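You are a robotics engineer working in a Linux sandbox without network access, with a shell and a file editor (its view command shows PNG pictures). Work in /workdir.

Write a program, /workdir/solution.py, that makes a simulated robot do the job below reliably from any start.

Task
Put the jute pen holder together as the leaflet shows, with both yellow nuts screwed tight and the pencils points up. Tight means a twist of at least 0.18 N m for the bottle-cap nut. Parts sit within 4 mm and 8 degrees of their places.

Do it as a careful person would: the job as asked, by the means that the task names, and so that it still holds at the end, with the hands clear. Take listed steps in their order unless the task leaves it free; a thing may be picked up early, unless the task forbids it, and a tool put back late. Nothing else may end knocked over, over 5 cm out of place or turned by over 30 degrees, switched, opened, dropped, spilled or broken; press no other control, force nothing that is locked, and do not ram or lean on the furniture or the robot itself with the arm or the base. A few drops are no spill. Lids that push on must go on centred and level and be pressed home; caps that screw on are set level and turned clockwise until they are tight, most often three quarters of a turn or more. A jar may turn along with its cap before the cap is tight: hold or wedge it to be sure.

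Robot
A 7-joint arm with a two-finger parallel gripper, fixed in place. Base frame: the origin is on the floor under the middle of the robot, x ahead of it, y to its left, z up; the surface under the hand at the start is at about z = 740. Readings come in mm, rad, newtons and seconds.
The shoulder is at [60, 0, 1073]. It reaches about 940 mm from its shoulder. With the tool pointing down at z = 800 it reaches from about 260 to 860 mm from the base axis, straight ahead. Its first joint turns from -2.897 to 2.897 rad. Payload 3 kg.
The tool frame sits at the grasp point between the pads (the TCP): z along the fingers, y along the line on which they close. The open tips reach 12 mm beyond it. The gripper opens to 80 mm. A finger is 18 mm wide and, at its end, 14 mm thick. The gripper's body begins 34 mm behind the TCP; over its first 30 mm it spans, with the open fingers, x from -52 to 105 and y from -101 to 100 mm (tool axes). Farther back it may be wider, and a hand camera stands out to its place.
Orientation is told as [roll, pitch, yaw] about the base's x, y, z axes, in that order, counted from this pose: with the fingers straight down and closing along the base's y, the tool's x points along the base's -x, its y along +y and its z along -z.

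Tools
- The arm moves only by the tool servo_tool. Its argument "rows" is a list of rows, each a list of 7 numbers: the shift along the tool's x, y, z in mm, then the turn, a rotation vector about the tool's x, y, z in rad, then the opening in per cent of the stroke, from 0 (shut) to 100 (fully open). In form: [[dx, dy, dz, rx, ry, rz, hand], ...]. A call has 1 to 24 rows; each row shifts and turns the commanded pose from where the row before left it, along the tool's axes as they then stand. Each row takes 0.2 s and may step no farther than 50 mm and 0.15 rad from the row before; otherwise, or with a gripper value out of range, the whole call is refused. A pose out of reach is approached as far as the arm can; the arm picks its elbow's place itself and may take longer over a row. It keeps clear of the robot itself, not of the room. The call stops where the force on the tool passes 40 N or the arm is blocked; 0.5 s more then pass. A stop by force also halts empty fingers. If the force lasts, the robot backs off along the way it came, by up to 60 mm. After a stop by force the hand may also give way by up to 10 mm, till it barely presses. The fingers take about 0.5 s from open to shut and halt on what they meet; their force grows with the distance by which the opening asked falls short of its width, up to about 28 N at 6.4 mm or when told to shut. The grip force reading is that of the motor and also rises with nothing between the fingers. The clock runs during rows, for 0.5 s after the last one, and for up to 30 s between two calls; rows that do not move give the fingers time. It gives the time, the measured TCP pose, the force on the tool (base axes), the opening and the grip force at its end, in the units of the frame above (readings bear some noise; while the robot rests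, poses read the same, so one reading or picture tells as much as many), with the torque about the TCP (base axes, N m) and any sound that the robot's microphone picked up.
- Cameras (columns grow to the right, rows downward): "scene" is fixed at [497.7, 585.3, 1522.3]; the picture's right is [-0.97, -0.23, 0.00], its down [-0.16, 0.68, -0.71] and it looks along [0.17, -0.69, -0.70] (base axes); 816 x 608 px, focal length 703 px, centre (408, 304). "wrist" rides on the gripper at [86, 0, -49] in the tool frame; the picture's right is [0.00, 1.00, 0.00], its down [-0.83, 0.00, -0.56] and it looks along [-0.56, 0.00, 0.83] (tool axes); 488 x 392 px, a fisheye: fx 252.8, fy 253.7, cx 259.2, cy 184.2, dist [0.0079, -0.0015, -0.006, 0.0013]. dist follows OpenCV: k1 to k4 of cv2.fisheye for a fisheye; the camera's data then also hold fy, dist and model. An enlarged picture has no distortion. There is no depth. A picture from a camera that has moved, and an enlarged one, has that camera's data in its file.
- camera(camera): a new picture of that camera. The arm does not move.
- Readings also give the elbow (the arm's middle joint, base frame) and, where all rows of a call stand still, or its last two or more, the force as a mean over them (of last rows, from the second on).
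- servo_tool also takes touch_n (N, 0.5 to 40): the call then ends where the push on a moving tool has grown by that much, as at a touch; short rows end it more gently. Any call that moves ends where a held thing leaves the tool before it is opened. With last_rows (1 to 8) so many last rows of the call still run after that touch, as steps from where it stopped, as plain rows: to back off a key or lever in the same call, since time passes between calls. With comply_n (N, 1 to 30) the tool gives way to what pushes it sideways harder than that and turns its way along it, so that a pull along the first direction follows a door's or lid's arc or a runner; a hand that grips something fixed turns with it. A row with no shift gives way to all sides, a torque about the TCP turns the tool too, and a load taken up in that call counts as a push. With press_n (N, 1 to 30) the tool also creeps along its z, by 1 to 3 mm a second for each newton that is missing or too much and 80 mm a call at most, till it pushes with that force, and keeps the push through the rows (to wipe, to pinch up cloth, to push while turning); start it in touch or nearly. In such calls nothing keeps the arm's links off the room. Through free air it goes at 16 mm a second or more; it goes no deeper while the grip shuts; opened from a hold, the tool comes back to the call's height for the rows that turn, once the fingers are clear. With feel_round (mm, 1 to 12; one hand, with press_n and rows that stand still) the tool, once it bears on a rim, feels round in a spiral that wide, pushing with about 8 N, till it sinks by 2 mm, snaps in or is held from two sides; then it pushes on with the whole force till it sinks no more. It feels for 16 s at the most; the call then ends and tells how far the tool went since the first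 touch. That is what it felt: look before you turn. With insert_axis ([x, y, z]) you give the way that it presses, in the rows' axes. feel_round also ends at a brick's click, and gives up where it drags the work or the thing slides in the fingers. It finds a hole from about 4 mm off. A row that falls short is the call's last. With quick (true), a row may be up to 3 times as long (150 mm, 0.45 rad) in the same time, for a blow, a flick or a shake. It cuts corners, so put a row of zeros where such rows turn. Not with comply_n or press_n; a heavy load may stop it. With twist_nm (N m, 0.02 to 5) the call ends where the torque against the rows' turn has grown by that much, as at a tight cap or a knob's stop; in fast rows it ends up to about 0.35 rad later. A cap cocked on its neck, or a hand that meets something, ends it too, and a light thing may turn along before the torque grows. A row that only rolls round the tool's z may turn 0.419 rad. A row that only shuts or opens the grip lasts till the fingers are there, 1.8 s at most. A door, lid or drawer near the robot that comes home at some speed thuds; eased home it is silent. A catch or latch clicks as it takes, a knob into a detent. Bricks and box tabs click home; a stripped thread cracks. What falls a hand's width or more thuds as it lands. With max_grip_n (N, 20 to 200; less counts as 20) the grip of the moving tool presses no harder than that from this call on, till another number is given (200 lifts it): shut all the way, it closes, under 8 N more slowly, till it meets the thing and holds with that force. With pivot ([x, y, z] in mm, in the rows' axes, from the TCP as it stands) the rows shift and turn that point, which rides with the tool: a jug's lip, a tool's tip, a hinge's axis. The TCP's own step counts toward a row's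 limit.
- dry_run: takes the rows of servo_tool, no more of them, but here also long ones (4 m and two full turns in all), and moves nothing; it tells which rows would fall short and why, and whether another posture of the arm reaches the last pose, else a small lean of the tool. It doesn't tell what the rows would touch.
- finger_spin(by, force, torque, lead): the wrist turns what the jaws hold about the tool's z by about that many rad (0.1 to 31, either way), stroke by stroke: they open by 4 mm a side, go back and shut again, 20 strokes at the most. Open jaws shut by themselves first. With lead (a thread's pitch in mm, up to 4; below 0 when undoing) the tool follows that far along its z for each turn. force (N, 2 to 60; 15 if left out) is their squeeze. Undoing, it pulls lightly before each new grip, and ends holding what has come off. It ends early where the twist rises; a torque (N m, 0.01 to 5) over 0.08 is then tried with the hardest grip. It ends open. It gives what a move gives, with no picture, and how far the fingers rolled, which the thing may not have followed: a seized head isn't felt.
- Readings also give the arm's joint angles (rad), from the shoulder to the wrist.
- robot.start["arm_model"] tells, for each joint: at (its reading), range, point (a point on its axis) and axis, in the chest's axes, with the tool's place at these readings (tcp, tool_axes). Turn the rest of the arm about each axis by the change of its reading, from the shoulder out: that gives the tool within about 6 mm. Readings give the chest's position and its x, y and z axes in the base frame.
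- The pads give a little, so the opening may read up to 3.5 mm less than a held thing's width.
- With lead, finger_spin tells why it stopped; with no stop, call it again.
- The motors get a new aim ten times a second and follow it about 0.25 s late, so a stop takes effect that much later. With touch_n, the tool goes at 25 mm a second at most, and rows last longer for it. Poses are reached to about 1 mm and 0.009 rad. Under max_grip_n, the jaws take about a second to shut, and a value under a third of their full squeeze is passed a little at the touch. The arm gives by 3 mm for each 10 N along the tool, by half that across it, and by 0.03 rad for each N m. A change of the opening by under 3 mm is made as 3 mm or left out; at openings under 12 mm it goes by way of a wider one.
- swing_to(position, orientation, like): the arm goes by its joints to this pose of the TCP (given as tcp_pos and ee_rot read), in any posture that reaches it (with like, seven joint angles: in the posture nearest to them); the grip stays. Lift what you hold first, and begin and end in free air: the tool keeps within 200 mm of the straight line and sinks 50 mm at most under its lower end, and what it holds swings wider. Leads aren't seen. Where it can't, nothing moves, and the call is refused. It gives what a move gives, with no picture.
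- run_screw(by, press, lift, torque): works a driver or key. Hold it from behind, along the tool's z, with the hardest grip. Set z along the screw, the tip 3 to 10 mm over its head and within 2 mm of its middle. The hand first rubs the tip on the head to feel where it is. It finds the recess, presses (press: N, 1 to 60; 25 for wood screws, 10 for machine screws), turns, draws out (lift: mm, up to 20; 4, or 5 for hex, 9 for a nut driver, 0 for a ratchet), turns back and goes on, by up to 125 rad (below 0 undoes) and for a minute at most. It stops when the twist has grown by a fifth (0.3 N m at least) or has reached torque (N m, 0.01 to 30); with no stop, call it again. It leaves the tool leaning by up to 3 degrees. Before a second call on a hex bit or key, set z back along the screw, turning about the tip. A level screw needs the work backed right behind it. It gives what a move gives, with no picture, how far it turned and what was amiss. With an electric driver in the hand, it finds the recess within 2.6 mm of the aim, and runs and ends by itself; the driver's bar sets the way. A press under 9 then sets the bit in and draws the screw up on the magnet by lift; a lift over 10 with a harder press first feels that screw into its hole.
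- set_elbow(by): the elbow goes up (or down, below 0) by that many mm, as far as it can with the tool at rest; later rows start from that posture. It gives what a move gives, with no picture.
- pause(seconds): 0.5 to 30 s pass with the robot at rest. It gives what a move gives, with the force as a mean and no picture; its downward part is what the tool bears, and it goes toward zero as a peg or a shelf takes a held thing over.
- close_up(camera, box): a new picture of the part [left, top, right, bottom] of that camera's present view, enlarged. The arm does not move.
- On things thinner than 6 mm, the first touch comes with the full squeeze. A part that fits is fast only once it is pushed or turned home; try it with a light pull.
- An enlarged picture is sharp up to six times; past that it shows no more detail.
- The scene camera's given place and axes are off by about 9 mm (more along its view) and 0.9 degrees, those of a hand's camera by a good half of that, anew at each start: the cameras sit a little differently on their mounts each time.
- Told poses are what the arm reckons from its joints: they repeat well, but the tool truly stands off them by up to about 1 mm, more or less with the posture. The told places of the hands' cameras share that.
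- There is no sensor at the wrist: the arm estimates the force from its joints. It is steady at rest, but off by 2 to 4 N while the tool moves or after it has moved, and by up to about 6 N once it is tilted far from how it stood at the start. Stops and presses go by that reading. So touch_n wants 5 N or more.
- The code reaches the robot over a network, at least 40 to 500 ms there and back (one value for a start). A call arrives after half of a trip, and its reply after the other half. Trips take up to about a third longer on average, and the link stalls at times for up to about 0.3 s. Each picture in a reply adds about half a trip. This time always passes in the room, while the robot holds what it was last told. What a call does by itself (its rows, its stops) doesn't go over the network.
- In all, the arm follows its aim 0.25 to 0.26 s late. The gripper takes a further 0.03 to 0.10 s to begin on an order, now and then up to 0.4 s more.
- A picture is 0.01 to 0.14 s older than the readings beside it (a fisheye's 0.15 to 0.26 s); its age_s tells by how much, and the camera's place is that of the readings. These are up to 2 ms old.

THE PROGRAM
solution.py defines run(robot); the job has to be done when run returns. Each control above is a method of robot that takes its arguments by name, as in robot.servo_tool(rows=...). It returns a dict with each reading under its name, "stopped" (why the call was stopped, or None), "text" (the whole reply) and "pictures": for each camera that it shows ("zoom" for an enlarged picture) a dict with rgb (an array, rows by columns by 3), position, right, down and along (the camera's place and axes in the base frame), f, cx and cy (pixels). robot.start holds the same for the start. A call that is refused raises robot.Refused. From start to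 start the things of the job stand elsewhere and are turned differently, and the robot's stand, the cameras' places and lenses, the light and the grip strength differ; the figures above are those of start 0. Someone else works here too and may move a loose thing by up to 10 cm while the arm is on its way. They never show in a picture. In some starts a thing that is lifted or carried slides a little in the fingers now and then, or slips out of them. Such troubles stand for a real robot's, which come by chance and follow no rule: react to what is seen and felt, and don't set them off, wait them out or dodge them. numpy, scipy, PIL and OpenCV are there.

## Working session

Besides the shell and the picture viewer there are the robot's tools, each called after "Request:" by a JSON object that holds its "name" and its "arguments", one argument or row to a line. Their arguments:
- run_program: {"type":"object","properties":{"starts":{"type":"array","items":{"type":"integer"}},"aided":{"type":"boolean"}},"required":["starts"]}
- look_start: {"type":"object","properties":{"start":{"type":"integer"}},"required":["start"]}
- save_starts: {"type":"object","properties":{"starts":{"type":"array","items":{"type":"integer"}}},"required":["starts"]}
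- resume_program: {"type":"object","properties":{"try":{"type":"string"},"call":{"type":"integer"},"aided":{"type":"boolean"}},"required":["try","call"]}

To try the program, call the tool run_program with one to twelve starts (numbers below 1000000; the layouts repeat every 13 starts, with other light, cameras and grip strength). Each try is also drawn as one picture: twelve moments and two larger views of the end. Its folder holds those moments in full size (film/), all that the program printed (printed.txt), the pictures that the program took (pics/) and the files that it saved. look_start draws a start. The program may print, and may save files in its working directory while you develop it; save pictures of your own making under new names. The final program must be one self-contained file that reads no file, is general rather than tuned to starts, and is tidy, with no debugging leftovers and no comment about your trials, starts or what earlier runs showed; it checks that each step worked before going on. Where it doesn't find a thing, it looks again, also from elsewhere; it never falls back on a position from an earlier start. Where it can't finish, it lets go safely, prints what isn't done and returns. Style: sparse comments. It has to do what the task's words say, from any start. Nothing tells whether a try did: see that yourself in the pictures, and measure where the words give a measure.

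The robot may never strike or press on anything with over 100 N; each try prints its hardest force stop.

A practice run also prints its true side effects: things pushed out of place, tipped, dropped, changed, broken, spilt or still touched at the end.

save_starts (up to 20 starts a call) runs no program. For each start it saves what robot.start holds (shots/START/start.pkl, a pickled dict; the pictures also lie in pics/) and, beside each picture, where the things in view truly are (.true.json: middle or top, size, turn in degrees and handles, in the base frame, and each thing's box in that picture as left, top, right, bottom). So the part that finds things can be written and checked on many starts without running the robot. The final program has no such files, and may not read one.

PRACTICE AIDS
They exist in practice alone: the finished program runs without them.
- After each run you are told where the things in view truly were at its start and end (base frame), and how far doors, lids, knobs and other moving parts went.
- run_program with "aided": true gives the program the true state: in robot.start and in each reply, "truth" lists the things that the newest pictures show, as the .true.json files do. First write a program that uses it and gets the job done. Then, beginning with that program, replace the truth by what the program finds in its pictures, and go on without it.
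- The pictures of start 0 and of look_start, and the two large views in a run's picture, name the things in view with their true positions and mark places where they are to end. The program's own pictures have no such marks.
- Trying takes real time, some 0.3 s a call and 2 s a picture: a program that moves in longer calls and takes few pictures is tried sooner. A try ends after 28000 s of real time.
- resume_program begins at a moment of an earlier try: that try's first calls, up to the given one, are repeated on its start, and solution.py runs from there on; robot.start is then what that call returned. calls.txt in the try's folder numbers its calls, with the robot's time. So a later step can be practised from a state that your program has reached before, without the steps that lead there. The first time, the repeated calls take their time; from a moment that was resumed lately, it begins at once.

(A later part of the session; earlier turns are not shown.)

```bash
cd /workdir && grep -n "STEP" runs/018_start1/log.txt | cut -c1-100; awk '/STEP tighten/{c++} c==1' runs/018_start1/log.txt | head -90 | cut -c1-230
```

```text
1:[   0    0.0] === STEP fit the short can [33. 16. 18.]
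72:[  86  134.1] === STEP fit the tall can [-33.  16.  18.]
100:[ 112  168.4] === STEP fit the reel [-105.   16.   18.]
133:[ 138  206.2] === STEP fit the reel [105.  16.  18.]
168:[ 165  248.4] === STEP fit the yoke [ 0. 16. 52.]
228:[ 202  298.8] === STEP fit the nut [105.  16.  60.]
256:[ 228  329.3] === STEP tighten the nut [105.  16.  57.]
313:[ 288  449.1] === STEP fit the nut [-105.   16.   60.]
337:[ 314  482.2] === STEP tighten the nut [-105.   16.   57.]
392:[ 384  616.5] === STEP fit the red bangle [-33.  16.  57.]
429:[ 416  659.7] === STEP fit the green bangle [33. 16. 57.]
449:[ 429  677.8] === STEP fit the green bangle [33. 16. 57.]
486:[ 458  714.3] === STEP fit the green bangle [-33.  16.  69.]
521:[ 485  756.9] === STEP fit the red bangle [33. 16. 69.]
557:[ 512  791.2] === STEP fit the orange divider [33. 16. 48.]
592:[ 539  828.1] === STEP fit the blue divider [33. 16. 48.]
639:[ 572  873.9] === STEP fit the red pencil [-42. -41.  20.]
682:[ 599  922.6] === STEP fit the yellow pencil [  0. -41.  20.]
726:[ 626  970.3] === STEP fit the blue pencil [ 42. -41.  20.]
[ 228  329.3] === STEP tighten the nut [105.  16.  57.]
[ 228  329.3] STATE nut
[ 228  329.3]   strokes c2.1 hd -130 tilt 10 op 38 rm 4.4 stroke 140
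[ 232  337.2]     fit nut            sh 0.66 d [-0.37 -0.28 -0.35] deg [-0.  0.  0.] 0.0s
[ 232  337.2]         truth err [-0.02 -0.44  0.4 ] tilt 0 mine 0.0
[ 232  337.2]     fit nut            sh 0.04 d [-4.64 -9.14 -0.04] deg [ 0. -0. -0.] 0.0s
[ 232  337.2]     fit nut            sh 0.07 d [-2.6  -4.64 -0.04] deg [ 0. -0. -0.] 0.0s
[ 232  337.2]     fit nut            sh 0.00 d [ 5.83 -6.69 -0.01] deg [-0.  0. -0.] 0.0s
[ 232  337.2]         truth err [-3.83 10.47  0.75] tilt 0 mine 0.0
[ 232  337.2]     fit nut            sh 0.01 d [ 8.68 -5.94  0.01] deg [ 0.  0. -0.] 0.0s
[ 232  337.2]         truth err [-10.98  -6.1    0.77] tilt 0 mine 0.0
[ 232  337.2]     fit nut            sh 0.02 d [-1.53 -3.93 -0.02] deg [-0. -0. -0.] 0.0s
[ 232  337.2]     fit nut            sh 0.04 d [4.13 4.78 0.02] deg [-0.  0.  0.] 0.0s
[ 234  341.4]       move ok err [-0.62  0.32  0.03] mrad [-3. -4.  7.] F [1.0, 1.0, -1.1] touch
[ 235  342.6]       grip (16,) -> 28.6 28.4 F [1.2, 0.4, -0.5] T [-0.02, 0.18, 0.05] off [-0.52  0.22  0.13]
[ 236  347.7]       move ok err [-0.01  1.52  0.83] mrad [-3.  0.  4.] F [1.2, 5.5, 2.3] T [-0.23, 0.24, 0.02]
[ 237  349.1]       grip (38,) -> 38.6 0.1 F [0.7, 2.1, -1.7] T [-0.26, 0.07, 0.02] off [-0.01  1.62  0.73]
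[ 238  349.1]         nuts [([281.0, -543.0, 773.0], 176.0, 0), ([175.0, -553.0, 807.0], -79.0, 0)]
[ 240  354.5]       grip (16,) -> 29.2 27.9 F [1.9, 1.3, -0.8] T [-0.17, 0.14, -0.04] off [0. 0. 0.]
[ 241  361.8]       move ok err [0.09 1.12 0.41] mrad [  6.   7. -10.] F [-0.8, 5.4, 1.9] T [-0.13, -0.05, 0.09]
[ 242  362.8]       grip (38,) -> 38.1 0.0 F [-0.2, 0.5, 0.8] T [-0.04, 0.03, 0.03] off [-0.11  0.02  0.61]
[ 243  362.8]         nuts [([281.0, -543.0, 773.0], 176.0, 0), ([175.0, -553.0, 807.0], 139.0, 0)]
[ 245  368.2]       grip (16,) -> 29.4 27.7 F [-0.3, 4.7, 1.5] T [-0.24, 0.0, -0.01] off [-0.2  0.2  0. ]
[ 246  373.8]       move ok err [-0.01  0.52  0.8 ] mrad [ 6. -4.  2.] F [3.0, 4.7, 2.4] T [-0.08, -0.09, -0.04]
[ 247  375.3]       grip (38,) -> 38.3 0.0 F [0.5, 0.3, 0.1] T [-0.09, -0.06, -0.02] off [-0.01  0.52  0.8 ]
[ 248  375.3]         nuts [([281.0, -543.0, 773.0], 176.0, 0), ([175.0, -553.0, 806.0], 0.0, 0)]
[ 251  381.9]       grip (16,) -> 28.6 28.1 F [-0.6, 1.2, 0.5] T [-0.12, -0.06, 0.02] off [-0.2  0.2 -0.1]
[ 252  387.1]       move ok err [0.19 0.22 0.49] mrad [-5. -3. -3.] F [-1.4, 2.1, 2.7] T [-0.29, -0.26, 0.24]
[ 253  388.0]       grip (38,) -> 38.6 0.0 F [-1.1, 1.5, -1.0] T [-0.3, -0.07, 0.28] off [-0.01  0.72 -0.81]
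[ 254  388.0]         nuts [([281.0, -544.0, 773.0], 176.0, 0), ([175.0, -553.0, 806.0], -140.0, 0)]
[ 256  393.5]       grip (16,) -> 29.2 27.7 F [0.8, 0.9, 0.0] T [-0.03, 0.17, 0.08] off [0.  0.1 0.1]
[ 257  397.9]       move ok err [0.19 0.22 0.18] mrad [ 2.  1. -2.] F [0.9, 1.7, -2.2] T [-0.34, 0.2, -0.04]
[ 258  399.0]       grip (38,) -> 38.1 0.1 F [0.8, 0.2, -1.0] T [-0.18, 0.09, -0.06] off [0.09 0.22 0.18]
[ 259  399.0]         nuts [([281.0, -544.0, 773.0], 176.0, 0), ([175.0, -553.0, 805.0], 79.0, 0)]
[ 261  404.4]       grip (16,) -> 29.2 28.5 F [0.8, -0.6, 0.5] T [-0.13, 0.11, -0.09] off [ 0.1 -0.1 -0.1]
[ 262  410.4]       move ok err [-0.01  1.22  1.17] mrad [ 3. -2. -2.] F [0.7, 5.8, 4.9] T [-0.11, 0.0, 0.0]
[ 263  411.9]       grip (38,) -> 38.1 0.1 F [0.6, 1.2, -0.5] T [-0.13, -0.02, 0.0] off [-0.01  1.22  1.17]
[ 264  411.9]         nuts [([281.0, -543.0, 773.0], 176.0, 0), ([175.0, -553.0, 805.0], -61.0, 0)]
[ 266  417.3]       grip (16,) -> 28.6 28.0 F [-1.3, -0.5, -0.7] T [0.04, 0.17, 0.2] off [-0.3  0.2  0. ]
[ 267  421.7]       move ok err [0.29 0.72 0.06] mrad [-1.  0. -3.] F [-0.5, 1.8, -0.3] T [-0.25, 0.07, 0.11]
[ 268  422.8]       grip (38,) -> 38.6 0.1 F [-0.3, 1.6, -0.2] T [-0.23, -0.09, 0.1] off [0.29 0.62 0.06]
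[ 269  422.8]         nuts [([281.0, -544.0, 773.0], 176.0, 0), ([175.0, -553.0, 805.0], 159.0, 0)]
[ 271  428.2]       grip (16,) -> 29.2 27.8 F [2.1, 0.9, 0.0] T [-0.12, 0.24, 0.12] off [ 0.1 -0.1  0. ]
[ 272  432.0]       move STOP err [-0.81  1.22  0.45] mrad [  0.  -4. 604.] F [2.1, 0.8, -0.2] T [-0.06, 0.05, -0.03]
[ 273  433.2]       grip (38,) -> 38.1 0.1 F [1.3, 2.1, -0.2] T [-0.16, 0.12, 0.11] off [0. 0. 0.]
[ 274  433.2]         nuts [([281.0, -544.0, 773.0], 176.0, 0), ([175.0, -553.0, 804.0], 51.0, 0)]
[ 277  438.7]       grip (16,) -> 29.4 28.2 F [-0.2, -0.9, 0.6] T [-0.23, -0.02, 0.11] off [ 0.   0.5 -0.2]
[ 278  440.0]       move STOP err [-0.51 -0.48  0.73] mrad [   2.   -2. 2163.] F [-1.1, 1.8, 1.9] T [-0.09, 0.13, -0.48]
[ 279  441.1]       grip (38,) -> 38.6 0.0 F [-0.7, 1.2, 0.7] T [-0.23, -0.04, -0.01] off [ 0.   0.  -0.1]
[ 280  441.1]         nuts [([281.0, -544.0, 773.0], 176.0, 0), ([175.0, -553.0, 804.0], 45.0, 0)]
[ 282  443.5]       grip (16,) -> 29.4 27.9 F [0.0, 0.2, 0.9] T [0.15, 0.29, 0.11] off [ 0.   0.1 -0.1]
[ 283  445.4]       move STOP err [-1.21 -0.88  0.53] mrad [  -2.   -3. 2131.] F [1.0, 0.0, -0.9] T [-0.07, -0.12, 0.12]
[ 284  446.5]       grip (38,) -> 38.6 0.1 F [0.1, 0.8, -0.9] T [-0.09, 0.07, 0.06] off [ 0.   0.  -0.1]
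[ 285  446.5]         nuts [([281.0, -544.0, 773.0], 176.0, 0), ([175.0, -553.0, 804.0], 45.0, 0)]
[ 288  449.1]     fit nut            sh 0.83 d [-0.12  0.26 -0.88] deg [ 0.7  0.9 -0. ] 0.0s
[ 288  449.1]         truth err [-0.14 -0.18 -0.12] tilt 0 mine 1.2
[ 288  449.1]   tight after 1120
[ 288  449.1] === STEP fit the nut [-105.   16.   60.]
[ 288  449.1] STATE nut
[ 288  449.1]   plan c0.1+0.1 w30 at [ 0.  0. 12.] tilt -10 pick hd 113 roll -0 op 44 rm 10.1 slack 242
[ 293  457.4]     fit nut            sh 1.00 d [-0.25  1.03 -0.69] deg [0. 0. 0.] 0.0s
[ 295  461.3]       move ok err [-0.18  0.74  0.37] mrad [-1. -1. -0.] F [0.5, 0.5, 0.5] touch
[ 296  462.4]       grip (16,) -> 28.6 27.6 F [0.5, 0.5, 0.4]
[ 298  464.9]   taken width 28.6
[ 298  464.9]   put seat [-105.   16.   60.] c0.1 hd 140 op 38 rm 7.6 lift 0
[ 303  470.5]     fit nut            sh 0.95 d [0.   0.27 0.59] deg [ 0. -0.  0.] 0.0s
[ 303  470.5]     fit base           sh 0.77 d [-0.71 -0.11  0.2 ] deg [-0.  -0.  -0.2] 0.1s
[ 303  470.5]         truth err [-0.59  0.34  0.46] tilt 0 mine 0.0
[ 305  472.8]     fit nut            sh 0.98 d [-0.   -0.07 -0.16] deg [-0.  0. -0.] 0.0s
[ 305  472.8]     fit base           sh 0.97 d [ 0.01  0.28 -0.04] deg [-0.  0.  0.] 0.1s
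[ 305  472.8]         truth err [-0.59  0.58  0.22] tilt 0 mine 0.0
[ 305  472.8]   sight (66, 'base') foot 80.7 offset [ 0.01  0.28 -0.  ]
[ 308  477.2]       move ok err [ 0.44 -0.27 -0.25] mrad [ 2. -4.  3.] F [-0.2, 0.1, 0.3] touch
[ 309  477.2]     fit nut            sh 0.82 d [-0.   -0.01  0.01] deg [ 0. -0.  0.] 0.0s
[ 309  477.2]     fit nut            sh 0.84 d [ 0.08  0.01 -0.14] deg [-0.1 -0.5 -0. ] 0.0s
[ 309  477.2]   passed foot 60.8
[ 310  478.6]       move ok err [ 0.   -0.2   0.75] mrad [-1.  1. -2.] F [0.0, 0.1, -0.2] touch
[ 310  478.6]   lowered foot 59.8 F [0.0, 0.1, -0.2]
[ 311  479.7]       grip (38,) -> 38.6 0.1 F [-0.6, 0.5, -0.8]
[ 314  482.2]     fit nut            sh 0.91 d [ 0.41 -0.54 -0.93] deg [-0.2  0.5  0. ] 0.0s
[ 314  482.2]   traced True
```

```bash
cd /workdir && cat > tl.py <<'P'
import sys,re
for r in sys.argv[1:]:
    on=False
    for l in open(f'runs/{r}/log.txt'):
        if '=== STEP' in l:
            on='tighten' in l
            if on: print(r,l.strip())
        elif on and any(k in l for k in ('move','nuts','SETBACK','tight after','strokes','SOUND','stopped')) and 'touch' not in l:
            l=re.sub(r'\(\[[^\]]*773.0\], ([-\d.]+), 0\)',r'base \1',l.rstrip())
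            if 'nuts' in l: print('      ',l.split('nuts')[1])
            else: print(l[:170],end='' if 'move' in l else '\n')
P
python tl.py 018_start1 018_start4 018_start5
```

```text
018_start1 [ 228  329.3] === STEP tighten the nut [105.  16.  57.]
[ 228  329.3]   strokes c2.1 hd -130 tilt 10 op 38 rm 4.4 stroke 140
[ 236  347.7]       move ok err [-0.01  1.52  0.83] mrad [-3.  0.  4.] F [1.2, 5.5, 2.3] T [-0.23, 0.24, 0.02]        [base 176.0, ([175.0, -553.0, 807.0], -79.0, 0)]
[ 241  361.8]       move ok err [0.09 1.12 0.41] mrad [  6.   7. -10.] F [-0.8, 5.4, 1.9] T [-0.13, -0.05, 0.09]        [base 176.0, ([175.0, -553.0, 807.0], 139.0, 0)]
[ 246  373.8]       move ok err [-0.01  0.52  0.8 ] mrad [ 6. -4.  2.] F [3.0, 4.7, 2.4] T [-0.08, -0.09, -0.04]        [base 176.0, ([175.0, -553.0, 806.0], 0.0, 0)]
[ 252  387.1]       move ok err [0.19 0.22 0.49] mrad [-5. -3. -3.] F [-1.4, 2.1, 2.7] T [-0.29, -0.26, 0.24]        [base 176.0, ([175.0, -553.0, 806.0], -140.0, 0)]
[ 257  397.9]       move ok err [0.19 0.22 0.18] mrad [ 2.  1. -2.] F [0.9, 1.7, -2.2] T [-0.34, 0.2, -0.04]        [base 176.0, ([175.0, -553.0, 805.0], 79.0, 0)]
[ 262  410.4]       move ok err [-0.01  1.22  1.17] mrad [ 3. -2. -2.] F [0.7, 5.8, 4.9] T [-0.11, 0.0, 0.0]        [base 176.0, ([175.0, -553.0, 805.0], -61.0, 0)]
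[ 267  421.7]       move ok err [0.29 0.72 0.06] mrad [-1.  0. -3.] F [-0.5, 1.8, -0.3] T [-0.25, 0.07, 0.11]        [base 176.0, ([175.0, -553.0, 805.0], 159.0, 0)]
[ 272  432.0]       move STOP err [-0.81  1.22  0.45] mrad [  0.  -4. 604.] F [2.1, 0.8, -0.2] T [-0.06, 0.05, -0.03]        [base 176.0, ([175.0, -553.0, 804.0], 51.0, 0)]
[ 278  440.0]       move STOP err [-0.51 -0.48  0.73] mrad [   2.   -2. 2163.] F [-1.1, 1.8, 1.9] T [-0.09, 0.13, -0.48]        [base 176.0, ([175.0, -553.0, 804.0], 45.0, 0)]
[ 283  445.4]       move STOP err [-1.21 -0.88  0.53] mrad [  -2.   -3. 2131.] F [1.0, 0.0, -0.9] T [-0.07, -0.12, 0.12]        [base 176.0, ([175.0, -553.0, 804.0], 45.0, 0)]
[ 288  449.1]   tight after 1120
018_start1 [ 314  482.2] === STEP tighten the nut [-105.   16.   57.]
[ 314  482.2]   strokes c2.5 hd -120 tilt -20 op 38 rm 4.0 stroke 120
[ 323  499.0]       move ok err [-0.11  1.4   0.95] mrad [ 4.  1. -0.] F [1.7, 3.8, 2.4] T [-0.14, 0.18, 0.32]        [base 176.0, ([175.0, -553.0, 804.0], 45.0, 0)]
[ 328  509.1]       move ok err [-0.21  1.7   0.98] mrad [ 6. -2.  0.] F [-3.5, 4.6, 4.7] T [-0.1, -0.1, 0.0]        [base 176.0, ([175.0, -553.0, 804.0], 45.0, 0)]
[ 333  519.4]       move ok err [0.09 1.4  1.22] mrad [ 6. -2. -2.] F [-2.1, 4.1, 5.1] T [0.1, 0.09, 0.07]        [base 176.0, ([175.0, -553.0, 804.0], 45.0, 0)]
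[ 338  529.8]       move ok err [ 0.19  1.3  -0.35] mrad [ 0. -5. -9.] F [0.2, 3.6, 2.3] T [-0.13, 0.04, 0.06]        [base 176.0, ([175.0, -553.0, 804.0], 45.0, 0)]
[ 343  540.3]       move ok err [-0.11  2.1   1.29] mrad [ 5.  5. -6.] F [-2.9, 5.7, 6.7] T [-0.11, 0.12, 0.04]        [base 176.0, ([175.0, -553.0, 804.0], 45.0, 0)]
[ 348  551.2]       move ok err [0.39 1.2  0.22] mrad [ 6. -0. -2.] F [-1.1, 4.0, 0.4] T [-0.17, 0.15, 0.09]        [base 176.0, ([175.0, -553.0, 804.0], 45.0, 0)]
[ 353  561.3]       move ok err [0.19 1.7  0.45] mrad [1. 7. 2.] F [-2.9, 4.5, 1.4] T [-0.21, 0.18, 0.0]        [base 176.0, ([175.0, -553.0, 804.0], 45.0, 0)]
[ 358  571.9]       move ok err [0.19 1.5  0.59] mrad [ 5.  0. -3.] F [-0.9, 3.9, 1.9] T [-0.02, -0.1, 0.09]        [base 176.0, ([175.0, -553.0, 804.0], 45.0, 0)]
[ 363  581.8]       move ok err [0.49 1.8  1.02] mrad [ 3.  1. -1.] F [-1.4, 2.4, 3.1] T [-0.15, 0.18, 0.36]        [base 176.0, ([175.0, -553.0, 804.0], 45.0, 0)]
[ 369  594.1]       move ok err [ 0.59  1.1  -0.05] mrad [2. 1. 9.] F [-1.0, 4.7, 2.4] T [-0.13, 0.02, 0.24]        [base 176.0, ([175.0, -553.0, 804.0], 45.0, 0)]
[ 374  605.6]       move ok err [0.69 0.1  0.25] mrad [2. 1. 6.] F [0.0, -0.2, -0.8] T [0.01, -0.24, 0.28]        [base 176.0, ([175.0, -553.0, 804.0], 45.0, 0)]
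[ 379  612.7]       move STOP err [0.19 1.1  0.55] mrad [   0.    6. 2079.] F [-1.6, 1.8, -1.5] T [-0.62, -0.3, 0.13]        [base 176.0, ([175.0, -553.0, 804.0], 45.0, 0)]
[ 384  616.5]   tight after 1321
018_start4 [ 229  370.5] === STEP tighten the nut [105.  16.  57.]
[ 229  370.5]   strokes c2.1 hd -130 tilt 10 op 38 rm 4.4 stroke 140
[ 237  388.8]       move ok err [ 0.06 -0.7  -0.03] mrad [-0.  0. -3.] F [0.1, -0.7, 2.4] T [0.09, 0.06, 0.12]        [base -56.0, ([185.0, 744.0, 747.0], -125.0, 0)]
[ 243  402.2]       move ok err [ 0.26 -0.3   0.36] mrad [ 3. -5. -5.] F [3.3, -0.6, 0.2] T [0.22, 0.09, 0.07]        [base -56.0, ([185.0, 744.0, 747.0], -125.0, 0)]
[ 248  413.7]       move ok err [ 0.06 -0.4   0.85] mrad [ -1.  -2. -12.] F [4.2, 0.9, 2.5] T [0.03, 0.24, -0.19]        [base -56.0, ([185.0, 744.0, 747.0], -125.0, 0)]
[ 253  422.0]       move STOP err [ 0.86 -0.3   0.84] mrad [  -3.   -1. 2252.] F [1.9, -0.2, -0.4] T [-0.03, 0.18, -0.02]        [base -56.0, ([185.0, 744.0, 747.0], -125.0, 0), ([560.0, 486.0, 806.0], 107.0, 0)]
[ 258  431.8]       move STOP err [ 0.16 -0.3   0.17] mrad [ -1.   1. 241.] F [1.6, -2.2, -0.4] T [-0.02, 0.23, -0.05]        [base -56.0, ([185.0, 744.0, 747.0], -125.0, 0)]
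[ 263  444.7]       move ok err [-0.34 -0.1   0.42] mrad [ 0. -4. -3.] F [5.0, 0.1, 0.4] T [0.18, 0.11, -0.14]        [base -56.0, ([185.0, 744.0, 747.0], -125.0, 0)]
[ 268  456.6]       move ok err [ 0.36 -0.2   0.31] mrad [-0.  0. -1.] F [1.1, -1.8, 0.7] T [0.23, 0.29, -0.08]        [base -56.0, ([185.0, 744.0, 747.0], -125.0, 0)]
[ 273  469.8]       move ok err [-0.24 -0.7   0.5 ] mrad [-4. -3. -8.] F [2.6, -3.9, 0.0] T [-0.03, 0.24, 0.14]        [base -56.0, ([185.0, 744.0, 747.0], -125.0, 0)]
[ 278  480.5]       move STOP err [ 0.06 -1.    0.59] mrad [  4.   3. 483.] F [-0.3, -2.4, 1.0] T [-0.02, 0.16, -0.22]        [base -56.0, ([185.0, 744.0, 747.0], -125.0, 0)]
[ 283  491.4]       move STOP err [ 0.76 -1.   -0.13] mrad [ -0.   3. 952.] F [1.0, -1.2, 1.6] T [0.02, 0.04, -0.03]        [base -56.0, ([185.0, 744.0, 747.0], -125.0, 0), ([560.0, 486.0, 804.0], 167.0, 0)]
[ 288  498.3]       move STOP err [0.36 1.1  1.17] mrad [   1.    0. 2372.] F [0.4, -1.8, 1.7] T [0.07, 0.23, -0.17]        [base -55.0, ([185.0, 744.0, 747.0], -125.0, 0), ([560.0, 486.0, 804.0], 167.0, 0)]
[ 293  504.1]       move STOP err [ 0.96 -0.1   0.37] mrad [   1.    0. 1990.] F [2.7, 0.7, 2.0] T [-0.23, 0.26, -0.08]        [base -56.0, ([185.0, 744.0, 747.0], -125.0, 0), ([560.0, 486.0, 804.0], 167.0, 0)]
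[ 298  508.2]   tight after 1207
018_start4 [ 324  546.0] === STEP tighten the nut [-105.   16.   57.]
[ 324  546.0]   strokes c5.3 hd -120 tilt -20 op 38 rm 4.0 stroke 60
[ 333  567.4]       move ok err [-0.27  0.11  0.93] mrad [ 2. -3.  2.] F [-0.5, -3.0, 1.6] T [-0.08, -0.22, -0.1]        [base -55.0, ([441.0, 659.0, 807.0], 61.0, 0)]
[ 338  575.3]       move ok err [-0.67 -0.89  1.09] mrad [-3.  0. -4.] F [-0.8, -2.7, 1.6] T [-0.31, -0.07, -0.13]        [base -55.0, ([440.0, 659.0, 807.0], 0.0, 0)]
[ 343  583.2]       move ok err [-0.57 -0.99  1.06] mrad [-2. -0.  0.] F [-3.9, -7.8, 3.9] T [-0.04, 0.01, 0.03]        [base -55.0, ([440.0, 659.0, 807.0], -60.0, 0)]
[ 348  592.0]       move ok err [-0.47 -0.69  0.83] mrad [-3.  0. -8.] F [-2.5, -6.4, 2.8] T [-0.12, -0.07, -0.08]        [base -55.0, ([440.0, 659.0, 807.0], -120.0, 0)]
[ 353  600.7]       move ok err [-1.17 -0.99  0.8 ] mrad [-3.  0.  0.] F [-3.4, -2.5, 2.8] T [-0.21, -0.04, -0.16]        [base -55.0, ([439.0, 659.0, 807.0], 179.0, 0)]
[ 358  610.3]       move ok err [ 0.03 -0.89  0.86] mrad [ 0.  0. -1.] F [-1.6, -4.6, 1.6] T [-0.47, -0.05, -0.07]        [base -55.0, ([440.0, 660.0, 806.0], 118.0, 0)]
[ 363  618.6]       move ok err [-0.67 -0.79  1.13] mrad [-6.  2. -3.] F [-0.4, -2.3, 3.3] T [0.02, -0.16, -0.09]        [base -55.0, ([440.0, 660.0, 806.0], 58.0, 0)]
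[ 368  627.0]       move ok err [-1.27 -1.09  0.3 ] mrad [ 1.  3. -7.] F [-1.5, -1.6, -0.5] T [-0.04, 0.08, -0.14]        [base -55.0, ([439.0, 659.0, 806.0], -3.0, 0)]
[ 373  635.5]       move ok err [-0.67 -0.99  0.86] mrad [-2.  3.  2.] F [-3.7, -6.4, 2.3] T [-0.38, -0.15, 0.11]        [base -55.0, ([440.0, 660.0, 806.0], -64.0, 0)]
[ 378  644.3]       move ok err [-0.97 -1.59  0.83] mrad [-7.  1. -5.] F [-4.7, -6.6, 4.0] T [-0.18, -0.05, -0.04]        [base -55.0, ([439.0, 659.0, 806.0], -125.0, 0)]
[ 383  654.0]       move ok err [-1.07 -1.89  0.6 ] mrad [-5.  8.  0.] F [-2.9, -8.3, 4.3] T [-0.18, 0.05, -0.04]        [base -55.0, ([439.0, 659.0, 806.0], 172.0, 0)]
[ 388  662.4]       move ok err [-0.57 -1.29  0.47] mrad [-3.  1.  3.] F [-2.9, -5.9, 3.0] T [-0.45, -0.07, -0.05]        [base -55.0, ([439.0, 660.0, 805.0], 111.0, 0)]
[ 393  671.2]       move ok err [-0.77 -0.99  0.73] mrad [-3.  1. -1.] F [-2.8, -5.6, 2.6] T [-0.14, 0.17, 0.06]        [base -55.0, ([439.0, 660.0, 805.0], 51.0, 0)]
[ 398  679.3]       move ok err [-1.07 -0.89  0.7 ] mrad [-6.  2. -3.] F [-4.2, -4.2, 3.0] T [-0.38, -0.14, -0.1]        [base -55.0, ([439.0, 660.0, 805.0], -10.0, 0)]
[ 403  687.5]       move ok err [-0.07 -0.99  1.27] mrad [-6.  6.  1.] F [-2.9, -4.7, 3.1] T [-0.27, 0.09, -0.05]        [base -55.0, ([440.0, 660.0, 805.0], -70.0, 0)]
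[ 408  695.8]       move ok err [-0.87 -1.49  0.33] mrad [-2.  3. -5.] F [-1.3, -0.6, -0.2] T [-0.36, 0.12, -0.17]        [base -55.0, ([439.0, 659.0, 805.0], -130.0, 0)]
[ 413  704.0]       move ok err [-0.67 -1.49  1.5 ] mrad [ 1.  3. -6.] F [-4.2, -7.9, 5.7] T [-0.16, -0.02, -0.05]        [base -55.0, ([439.0, 659.0, 805.0], 169.0, 0)]
[ 418  711.6]       move STOP err [-1.07 -0.59  0.77] mrad [  2.   5. 466.] F [-0.3, 0.2, 2.0] T [-0.51, 0.2, -0.24]        [base -55.0, ([439.0, 659.0, 804.0], 136.0, 0)]
[ 423  718.1]       move STOP err [-0.67 -1.79  0.76] mrad [ -4.  -2. 480.] F [-1.4, -0.9, 1.3] T [-0.22, 0.1, 0.03]        [base -55.0, ([439.0, 659.0, 804.0], 107.0, 0)]
[ 428  723.0]   tight after 1088
018_start5 [ 244  374.3] === STEP tighten the nut [105.  16.  57.]
[ 244  374.3]   strokes c2.1 hd -130 tilt 10 op 38 rm 4.4 stroke 140
[ 252  392.6]       move ok err [0.31 0.13 1.1 ] mrad [11. -2. -3.] F [1.0, 0.4, 2.9] T [0.21, 0.03, 0.03]        [base -136.0, ([704.0, 13.0, 747.0], -31.0, 0)]
[ 257  403.6]       move ok err [-0.29  0.53  1.29] mrad [ 2. -1. -1.] F [-0.1, -0.6, 3.3] T [-0.01, 0.16, -0.1]        [base -136.0, ([704.0, 13.0, 747.0], -31.0, 0)]
[ 262  415.1]       move ok err [0.01 0.23 0.48] mrad [ 2. -3. -2.] F [0.4, -0.8, -1.2] T [0.1, 0.0, -0.15]        [base -136.0, ([704.0, 13.0, 747.0], -31.0, 0)]
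[ 268  427.1]       move ok err [-0.09  0.53  1.06] mrad [-5.  2. -7.] F [-4.1, 0.6, 2.9] T [0.01, -0.03, -0.14]        [base -136.0, ([704.0, 13.0, 747.0], -31.0, 0)]
[ 273  438.4]       move ok err [-0.09 -0.17  0.55] mrad [-4. -1. -0.] F [1.9, -1.0, -0.2] T [0.15, 0.17, -0.04]        [base -136.0, ([704.0, 13.0, 747.0], -31.0, 0)]
[ 278  449.4]       move ok err [-0.99  0.63  0.24] mrad [-0.  2. -3.] F [-5.0, -0.6, 2.6] T [0.24, 0.03, -0.08]        [base -136.0, ([704.0, 13.0, 747.0], -31.0, 0)]
[ 283  460.4]       move ok err [-0.39  0.03  0.43] mrad [ 3. -1. -6.] F [-2.6, 1.8, -0.7] T [-0.03, 0.02, -0.15]        [base -136.0, ([704.0, 13.0, 747.0], -31.0, 0)]
[ 288  471.3]       move STOP err [ 0.11 -0.27  1.32] mrad [  0.  -4. 665.] F [2.2, 1.0, 0.3] T [-0.38, 0.08, -0.36]        [base -136.0, ([704.0, 13.0, 747.0], -31.0, 0)]
[ 293  478.3]       move STOP err [ 0.41 -1.27  0.7 ] mrad [   1.   -4. 2183.] F [-0.3, -0.1, 1.2] T [0.04, 0.1, -0.3]        [base -136.0, ([704.0, 13.0, 747.0], -31.0, 0)]
[ 298  485.5]       move STOP err [ 0.01 -0.77  0.8 ] mrad [   0.    4. 1409.] F [1.2, -2.0, 1.9] T [0.04, 0.18, -0.06]        [base -136.0, ([704.0, 13.0, 747.0], -31.0, 0)]
[ 303  491.2]       move STOP err [ 0.51 -1.27  1.1 ] mrad [  -1.    2. 2430.] F [-0.8, -2.5, 1.1] T [0.16, -0.22, -0.22]        [base -136.0, ([704.0, 13.0, 747.0], -31.0, 0)]
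[ 308  494.9] !!! SETBACK the nut is not down on the yoke
018_start5 [ 308  494.9] === STEP tighten the nut [105.  16.  57.]
[ 308  494.9]   strokes c2.1 hd -130 tilt 10 op 38 rm 4.4 stroke 140
[ 314  504.6]       move STOP err [ 0.57 -1.09  0.79] mrad [   0.   -1. 2405.] F [0.1, -2.1, 1.9] T [0.13, 0.06, -0.26]        [base -136.0, ([704.0, 13.0, 747.0], -31.0, 0)]
[ 318  508.9]       move STOP err [ 0.27 -0.99  0.49] mrad [   3.   -1. 2010.] F [0.8, -2.4, 1.2] T [0.16, -0.15, -0.04]        [base -136.0, ([704.0, 13.0, 747.0], -31.0, 0)]
[ 323  512.9]   tight after 1185
018_start5 [ 349  545.9] === STEP tighten the nut [-105.   16.   57.]
[ 349  545.9]   strokes c2.5 hd -120 tilt -20 op 38 rm 4.0 stroke 120
[ 358  562.9]       move ok err [-0.06  0.66  0.17] mrad [5. 4. 1.] F [-1.1, -0.7, -0.6] T [0.13, 0.01, -0.25]        [base -136.0, ([689.0, -169.0, 807.0], -148.0, 0)]
[ 363  573.0]       move ok err [-0.36  0.96  0.6 ] mrad [ 6.  2. -0.] F [-4.9, 1.1, 3.2] T [0.23, 0.01, -0.14]        [base -136.0, ([689.0, -169.0, 807.0], 90.0, 0)]
[ 368  583.6]       move ok err [-0.96  0.76  0.94] mrad [ 5.  1. -1.] F [-4.7, 1.4, 4.1] T [0.22, 0.01, -0.25]        [base -136.0, ([689.0, -169.0, 806.0], -31.0, 0)]
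[ 373  594.2]       move ok err [-0.36  0.96  0.37] mrad [ 4. -1. -8.] F [-5.8, 0.7, 3.0] T [0.13, -0.12, -0.22]        [base -136.0, ([689.0, -169.0, 806.0], -151.0, 0)]
[ 379  606.0]       move ok err [-0.66  0.86  0.71] mrad [ 7.  1. -0.] F [-2.2, 2.1, 0.5] T [0.05, 0.05, -0.23]        [base -136.0, ([689.0, -169.0, 806.0], 89.0, 0)]
[ 384  619.2]       move ok err [-0.76  1.16  1.24] mrad [-0. -0.  4.] F [-4.8, 1.0, 4.6] T [0.11, 0.24, -0.19]        [base -136.0, ([689.0, -169.0, 805.0], -31.0, 0)]
[ 389  629.9]       move ok err [-1.46  1.16  0.47] mrad [ 9.  0. -3.] F [-10.0, -0.2, 3.7] T [0.26, -0.09, -0.19]        [base -136.0, ([689.0, -169.0, 805.0], -151.0, 0)]
[ 395  641.5]       move ok err [-1.76  1.56  0.71] mrad [ 3.  2. -1.] F [-3.4, -1.9, 5.3] T [0.17, 0.14, -0.13]        [base -136.0, ([689.0, -169.0, 805.0], 89.0, 0)]
[ 400  652.1]       move ok err [-0.36  1.26  0.64] mrad [1. 4. 0.] F [-5.3, 0.6, 3.5] T [0.27, -0.09, 0.18]        [base -136.0, ([689.0, -169.0, 804.0], -31.0, 0)]
[ 405  663.2]       move ok err [-0.86  1.06  0.17] mrad [ 0.  1. -3.] F [-1.1, 1.4, 1.6] T [0.16, 0.09, -0.03]        [base -136.0, ([689.0, -169.0, 804.0], -76.0, 0)]
[ 410  670.8]       move STOP err [-1.36  1.26  0.97] mrad [   3.   -1. 1802.] F [-1.0, -0.9, -0.3] T [0.14, 0.26, -0.05]        [base -136.0, ([689.0, -169.0, 804.0], -76.0, 0)]
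[ 415  674.7]   tight after 1217
```

View /workdir/runs/018_start1/film.png

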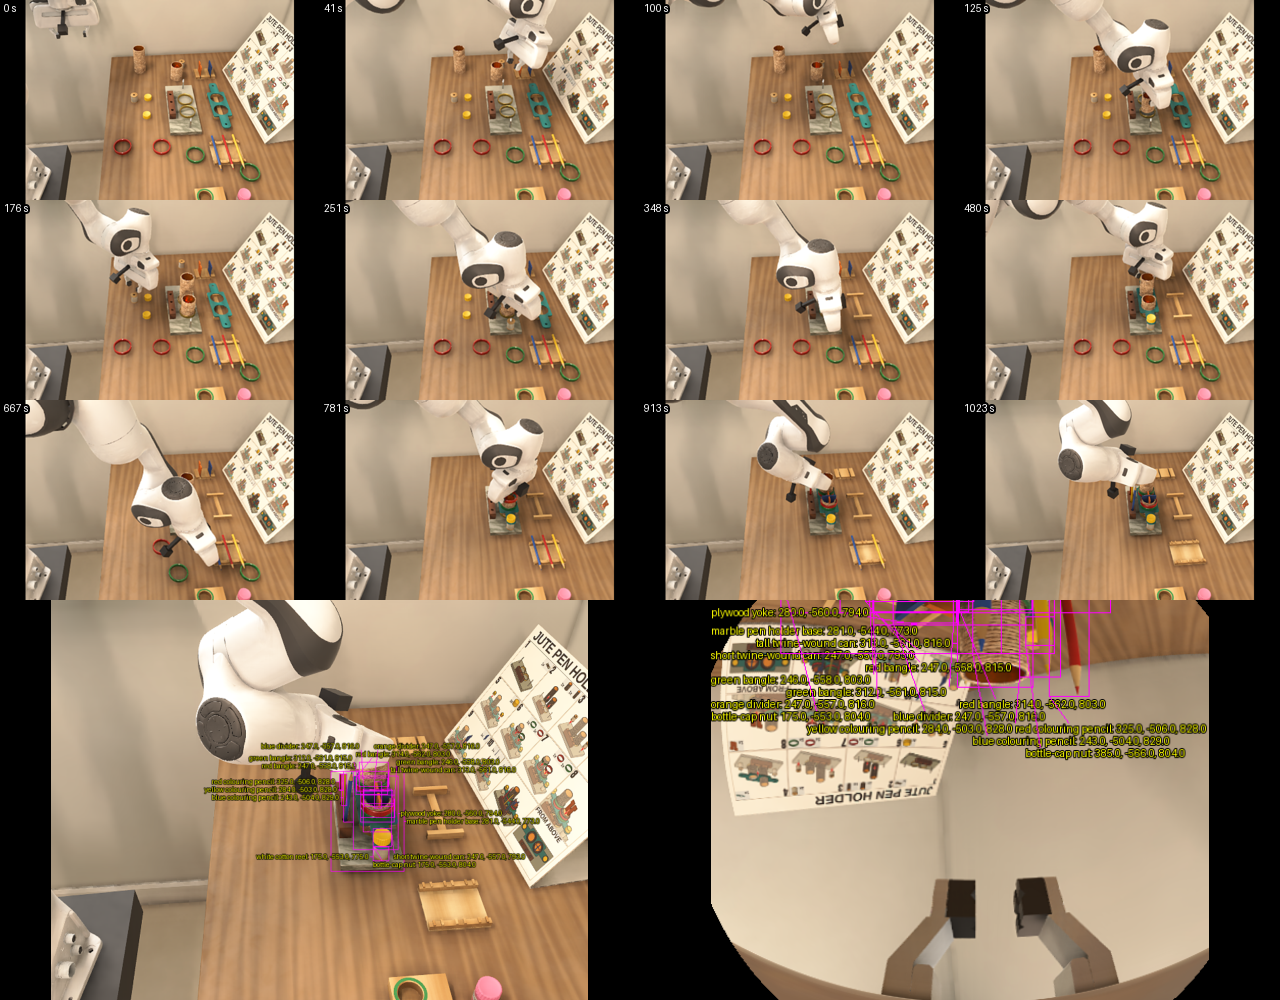

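```bash
cd /workdir && cat > tl.py <<'P'
import sys,re
import numpy as np
num=lambda s:np.array([float(x) for x in re.findall(r'-?\d+\.?\d*',s)])
for r in sys.argv[1:]:
    on=False; mv=None
    for l in open(f'runs/{r}/log.txt'):
        if '=== STEP' in l:
            on='tighten' in l
            if on: print('\n'+r,l.strip())
        elif on and ' move ' in l and ' T ' in l:
            mv=(l[:13],'STOP' in l,num(l.split('mrad')[1].split('F')[0])[2],num(l.split(' F ')[1].split('T')[0]),num(l.split(' T ')[1]))
        elif on and 'grip' in l and mv and ' T ' in l:
            F=num(l.split(' F ')[1].split('T')[0]);T=num(l.split(' T ')[1].split('off')[0])
            print(mv[0],'STOP' if mv[1] else 'ok  ',int(mv[2]),'dF',(mv[3]-F).round(1),'dT',(mv[4]-T).round(2)); mv=None
        elif on and 'grip (16' in l and 0: print(l[:70])
        elif on and any(k in l for k in ('SETBACK','tight after','strokes','SOUND','stopped')): print(l.rstrip()[:150])
P
python tl.py 018_start1 018_start4 018_start5; grep -h "grip (16" runs/018_start{1,4,5}/log.txt runs/017_start0/log.txt| awk '{for(i=1;i<=NF;i++) if($i=="->") print int($(i+2))}' | uniq -c | tr '\n' ' '; grep -m3 -i "torque" runs/018_start1/calls.txt | cut -c1-400
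```

```text
018_start1 [ 228  329.3] === STEP tighten the nut [105.  16.  57.]
[ 228  329.3]   strokes c2.1 hd -130 tilt 10 op 38 rm 4.4 stroke 140
[ 236  347.7] ok   4 dF [0.5 3.4 4. ] dT [0.03 0.17 0.  ]
[ 241  361.8] ok   -10 dF [-0.6  4.9  1.1] dT [-0.09 -0.08  0.06]
[ 246  373.8] ok   2 dF [2.5 4.4 2.3] dT [ 0.01 -0.03 -0.02]
[ 252  387.1] ok   -3 dF [-0.3  0.6  3.7] dT [ 0.01 -0.19 -0.04]
[ 257  397.9] ok   -2 dF [ 0.1  1.5 -1.2] dT [-0.16  0.11  0.02]
[ 262  410.4] ok   -2 dF [0.1 4.6 5.4] dT [0.02 0.02 0.  ]
[ 267  421.7] ok   -3 dF [-0.2  0.2 -0.1] dT [-0.02  0.16  0.01]
[ 272  432.0] STOP 604 dF [ 0.8 -1.3  0. ] dT [ 0.1  -0.07 -0.14]
[ 278  440.0] STOP 2163 dF [-0.4  0.6  1.2] dT [ 0.14  0.17 -0.47]
[ 283  445.4] STOP 2131 dF [ 0.9 -0.8  0. ] dT [ 0.02 -0.19  0.06]
[ 288  449.1]   tight after 1120

018_start1 [ 314  482.2] === STEP tighten the nut [-105.   16.   57.]
[ 314  482.2]   strokes c2.5 hd -120 tilt -20 op 38 rm 4.0 stroke 120
[ 323  499.0] ok   0 dF [1.3 2.6 2.8] dT [-0.02  0.03  0.1 ]
[ 328  509.1] ok   0 dF [-3.3  2.7  4.5] dT [ 0.08 -0.04  0.01]
[ 333  519.4] ok   -2 dF [-2.6  5.3  6. ] dT [ 0.05 -0.08  0.01]
[ 338  529.8] ok   -9 dF [0.8 3.9 0.7] dT [-0.11  0.05  0.01]
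[ 343  540.3] ok   -6 dF [-2.5  6.   6.9] dT [-0.05  0.05 -0.01]
[ 348  551.2] ok   -2 dF [-1.5  3.4  0.6] dT [-0.09 -0.02 -0.08]
[ 353  561.3] ok   2 dF [-3.1  4.3  1.7] dT [-0.11  0.14 -0.03]
[ 358  571.9] ok   -3 dF [-0.5  2.9  1. ] dT [ 0.14 -0.2   0.  ]
[ 363  581.8] ok   -1 dF [-1.5  2.8  2.4] dT [-0.05  0.17  0.16]
[ 369  594.1] ok   9 dF [-0.3  3.1  3.9] dT [0.06 0.   0.18]
[ 374  605.6] ok   6 dF [ 0.2 -0.7 -0.9] dT [ 0.14 -0.3   0.3 ]
[ 379  612.7] STOP 2079 dF [-1.2  0.6  0.3] dT [-0.37 -0.29  0.11]
[ 384  616.5]   tight after 1321

018_start4 [ 229  370.5] === STEP tighten the nut [105.  16.  57.]
[ 229  370.5]   strokes c2.1 hd -130 tilt 10 op 38 rm 4.4 stroke 140
[ 237  388.8] ok   -3 dF [0.  0.  2.2] dT [ 0.02 -0.01  0.04]
[ 243  402.2] ok   -5 dF [2.5 1.9 0. ] dT [0.03 0.   0.01]
[ 248  413.7] ok   -12 dF [4.  1.1 2. ] dT [ 0.1   0.12 -0.09]
[ 253  422.0] STOP 2252 dF [1.2 0.  0.2] dT [ 0.06 -0.08  0.03]
[ 258  431.8] STOP 241 dF [ 0.8 -1.   0. ] dT [-0.03  0.04 -0.07]
[ 263  444.7] ok   -3 dF [3.3 1.5 1.4] dT [-0.06 -0.04 -0.02]
[ 268  456.6] ok   -1 dF [-0.6 -0.7  0. ] dT [ 0.15  0.07 -0.01]
[ 273  469.8] ok   -8 dF [ 2.5 -3.6  0.5] dT [-0.02  0.24  0.03]
[ 278  480.5] STOP 483 dF [-0.5 -1.4  1.3] dT [-0.07  0.22 -0.15]
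[ 283  491.4] STOP 952 dF [ 0.7 -1.5  0.7] dT [0.05 0.15 0.05]
[ 288  498.3] STOP 2372 dF [-1.7 -1.4  1.3] dT [ 0.18  0.03 -0.15]
[ 293  504.1] STOP 1990 dF [1.1 1.  1.4] dT [-0.11  0.16  0.1 ]
[ 298  508.2]   tight after 1207

018_start4 [ 324  546.0] === STEP tighten the nut [-105.   16.   57.]
[ 324  546.0]   strokes c5.3 hd -120 tilt -20 op 38 rm 4.0 stroke 60
[ 333  567.4] ok   2 dF [-0.6 -3.3  1.9] dT [-0.08 -0.12  0.03]
[ 338  575.3] ok   -4 dF [-1.5 -2.9  1.1] dT [-0.07  0.03 -0.09]
[ 343  583.2] ok   0 dF [-4.2 -7.2  3.6] dT [ 0.12 -0.06  0.02]
[ 348  592.0] ok   -8 dF [-2.9 -6.3  2.8] dT [ 0.02 -0.02  0.02]
[ 353  600.7] ok   0 dF [-4.3 -4.3  3.5] dT [-0.04 -0.05  0.01]
[ 358  610.3] ok   -1 dF [-2.2 -5.5  2.4] dT [ 0.06 -0.14  0.01]
[ 363  618.6] ok   -3 dF [-0.7 -1.4  3.4] dT [-0.13  0.01  0.  ]
[ 368  627.0] ok   -7 dF [-2.8 -2.   0. ] dT [ 0.07 -0.03  0.03]
[ 373  635.5] ok   2 dF [-3.9 -7.2  3.2] dT [ 0.02  0.   -0.01]
[ 378  644.3] ok   -5 dF [-4.3 -7.   4. ] dT [ 0.05 -0.04  0.02]
[ 383  654.0] ok   0 dF [-2.5 -8.5  3.7] dT [-0.02  0.02  0.11]
[ 388  662.4] ok   3 dF [-4.4 -5.6  3.5] dT [-0.11 -0.12  0.06]
[ 393  671.2] ok   -1 dF [-3.5 -4.7  2.7] dT [-0.05  0.07 -0.01]
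[ 398  679.3] ok   -3 dF [-4.3 -4.3  3.1] dT [-0.01  0.02  0.03]
[ 403  687.5] ok   1 dF [-3.5 -5.   3.7] dT [0.   0.07 0.  ]
[ 408  695.8] ok   -5 dF [-2.6 -2.   0.2] dT [0.03 0.01 0.02]
[ 413  704.0] ok   -6 dF [-4.2 -7.4  5.1] dT [-0.01  0.04 -0.01]
[ 418  711.6] STOP 466 dF [-0.1 -0.3  1.4] dT [-0.25  0.22 -0.04]
[ 423  718.1] STOP 480 dF [-1.9 -0.7  1.8] dT [-0.09  0.1   0.01]
[ 428  723.0]   tight after 1088

018_start5 [ 244  374.3] === STEP tighten the nut [105.  16.  57.]
[ 244  374.3]   strokes c2.1 hd -130 tilt 10 op 38 rm 4.4 stroke 140
[ 252  392.6] ok   -3 dF [0.5 2.2 3.5] dT [0.09 0.01 0.07]
[ 257  403.6] ok   -1 dF [-1.3  0.4  4.1] dT [ 0.04  0.06 -0.04]
[ 262  415.1] ok   -2 dF [ 0.1 -0.4  0.6] dT [ 0.12 -0.02 -0.04]
[ 268  427.1] ok   -7 dF [-4.3  1.8  2.5] dT [-0.02  0.09 -0.02]
[ 273  438.4] ok   0 dF [0.8 0.7 0.1] dT [0.05 0.01 0.06]
[ 278  449.4] ok   -3 dF [-2.6  1.6  0.8] dT [ 0.04  0.27 -0.04]
[ 283  460.4] ok   -6 dF [-2.4  1.1  0.3] dT [ 0.09  0.03 -0.06]
[ 288  471.3] STOP 665 dF [ 1.   1.7 -0.1] dT [-0.55 -0.14 -0.24]
[ 293  478.3] STOP 2183 dF [0.6 0.3 0.5] dT [-0.01  0.13 -0.21]
[ 298  485.5] STOP 1409 dF [ 0.2 -0.8  0.1] dT [-0.02 -0.07 -0.11]
[ 303  491.2] STOP 2430 dF [ 0.  -0.2  0.1] dT [-0.14 -0.27 -0.13]
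[ 308  494.9] !!! SETBACK the nut is not down on the yoke

018_start5 [ 308  494.9] === STEP tighten the nut [105.  16.  57.]
[ 308  494.9]   strokes c2.1 hd -130 tilt 10 op 38 rm 4.4 stroke 140
[ 314  504.6] STOP 2405 dF [-0.5 -0.3  0.1] dT [-0.01 -0.07 -0.19]
[ 318  508.9] STOP 2010 dF [ 0.9 -0.5  0.1] dT [-0.09 -0.29 -0.01]
[ 323  512.9]   tight after 1185

018_start5 [ 349  545.9] === STEP tighten the nut [-105.   16.   57.]
[ 349  545.9]   strokes c2.5 hd -120 tilt -20 op 38 rm 4.0 stroke 120
[ 358  562.9] ok   1 dF [0.7 0.8 0. ] dT [-0.04  0.07  0.02]
[ 363  573.0] ok   0 dF [-3.8  2.3  2.9] dT [ 0.07 -0.02  0.  ]
[ 368  583.6] ok   -1 dF [-4.1  2.3  3.2] dT [ 0.03 -0.02 -0.01]
[ 373  594.2] ok   -8 dF [-4.5  1.8  3.4] dT [-0.01 -0.05  0.03]
[ 379  606.0] ok   0 dF [0.3 3.3 0.7] dT [-0.19  0.16  0.01]
[ 384  619.2] ok   4 dF [-4.8  2.3  5.4] dT [-0.02 -0.03 -0.01]
[ 389  629.9] ok   -3 dF [-8.2  1.7  4.5] dT [ 0.06 -0.09  0.  ]
[ 395  641.5] ok   -1 dF [-4.6  0.3  3.7] dT [ 0.02 -0.08  0.05]
[ 400  652.1] ok   0 dF [-3.5  2.1  4.1] dT [ 0.07 -0.12  0.3 ]
[ 405  663.2] ok   -3 dF [-0.7  2.2  1.6] dT [0.19 0.01 0.15]
[ 410  670.8] STOP 1802 dF [ 0.2 -0.2  0.8] dT [ 0.14  0.31 -0.04]
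[ 415  674.7]   tight after 1217
      2 28       2 27       1 28       1 27       2 28       1 27       1 28       2 27       2 28       4 27       2 28       1 27       2 28       1 27       1 25       3 26       2 25       1 26       1 25       3 26       1 25       1 26       1 25       2 26       2 25       1 26       1 25       6 26       1 25       1 26       1 25       2 26       1 25       1 26       1 27       4 26       1 27       1 26       1 27       2 26       1 27       1 26       4 27       1 26       1 27       2 26       1 27       2 26       2 27       1 26       2 28 
```

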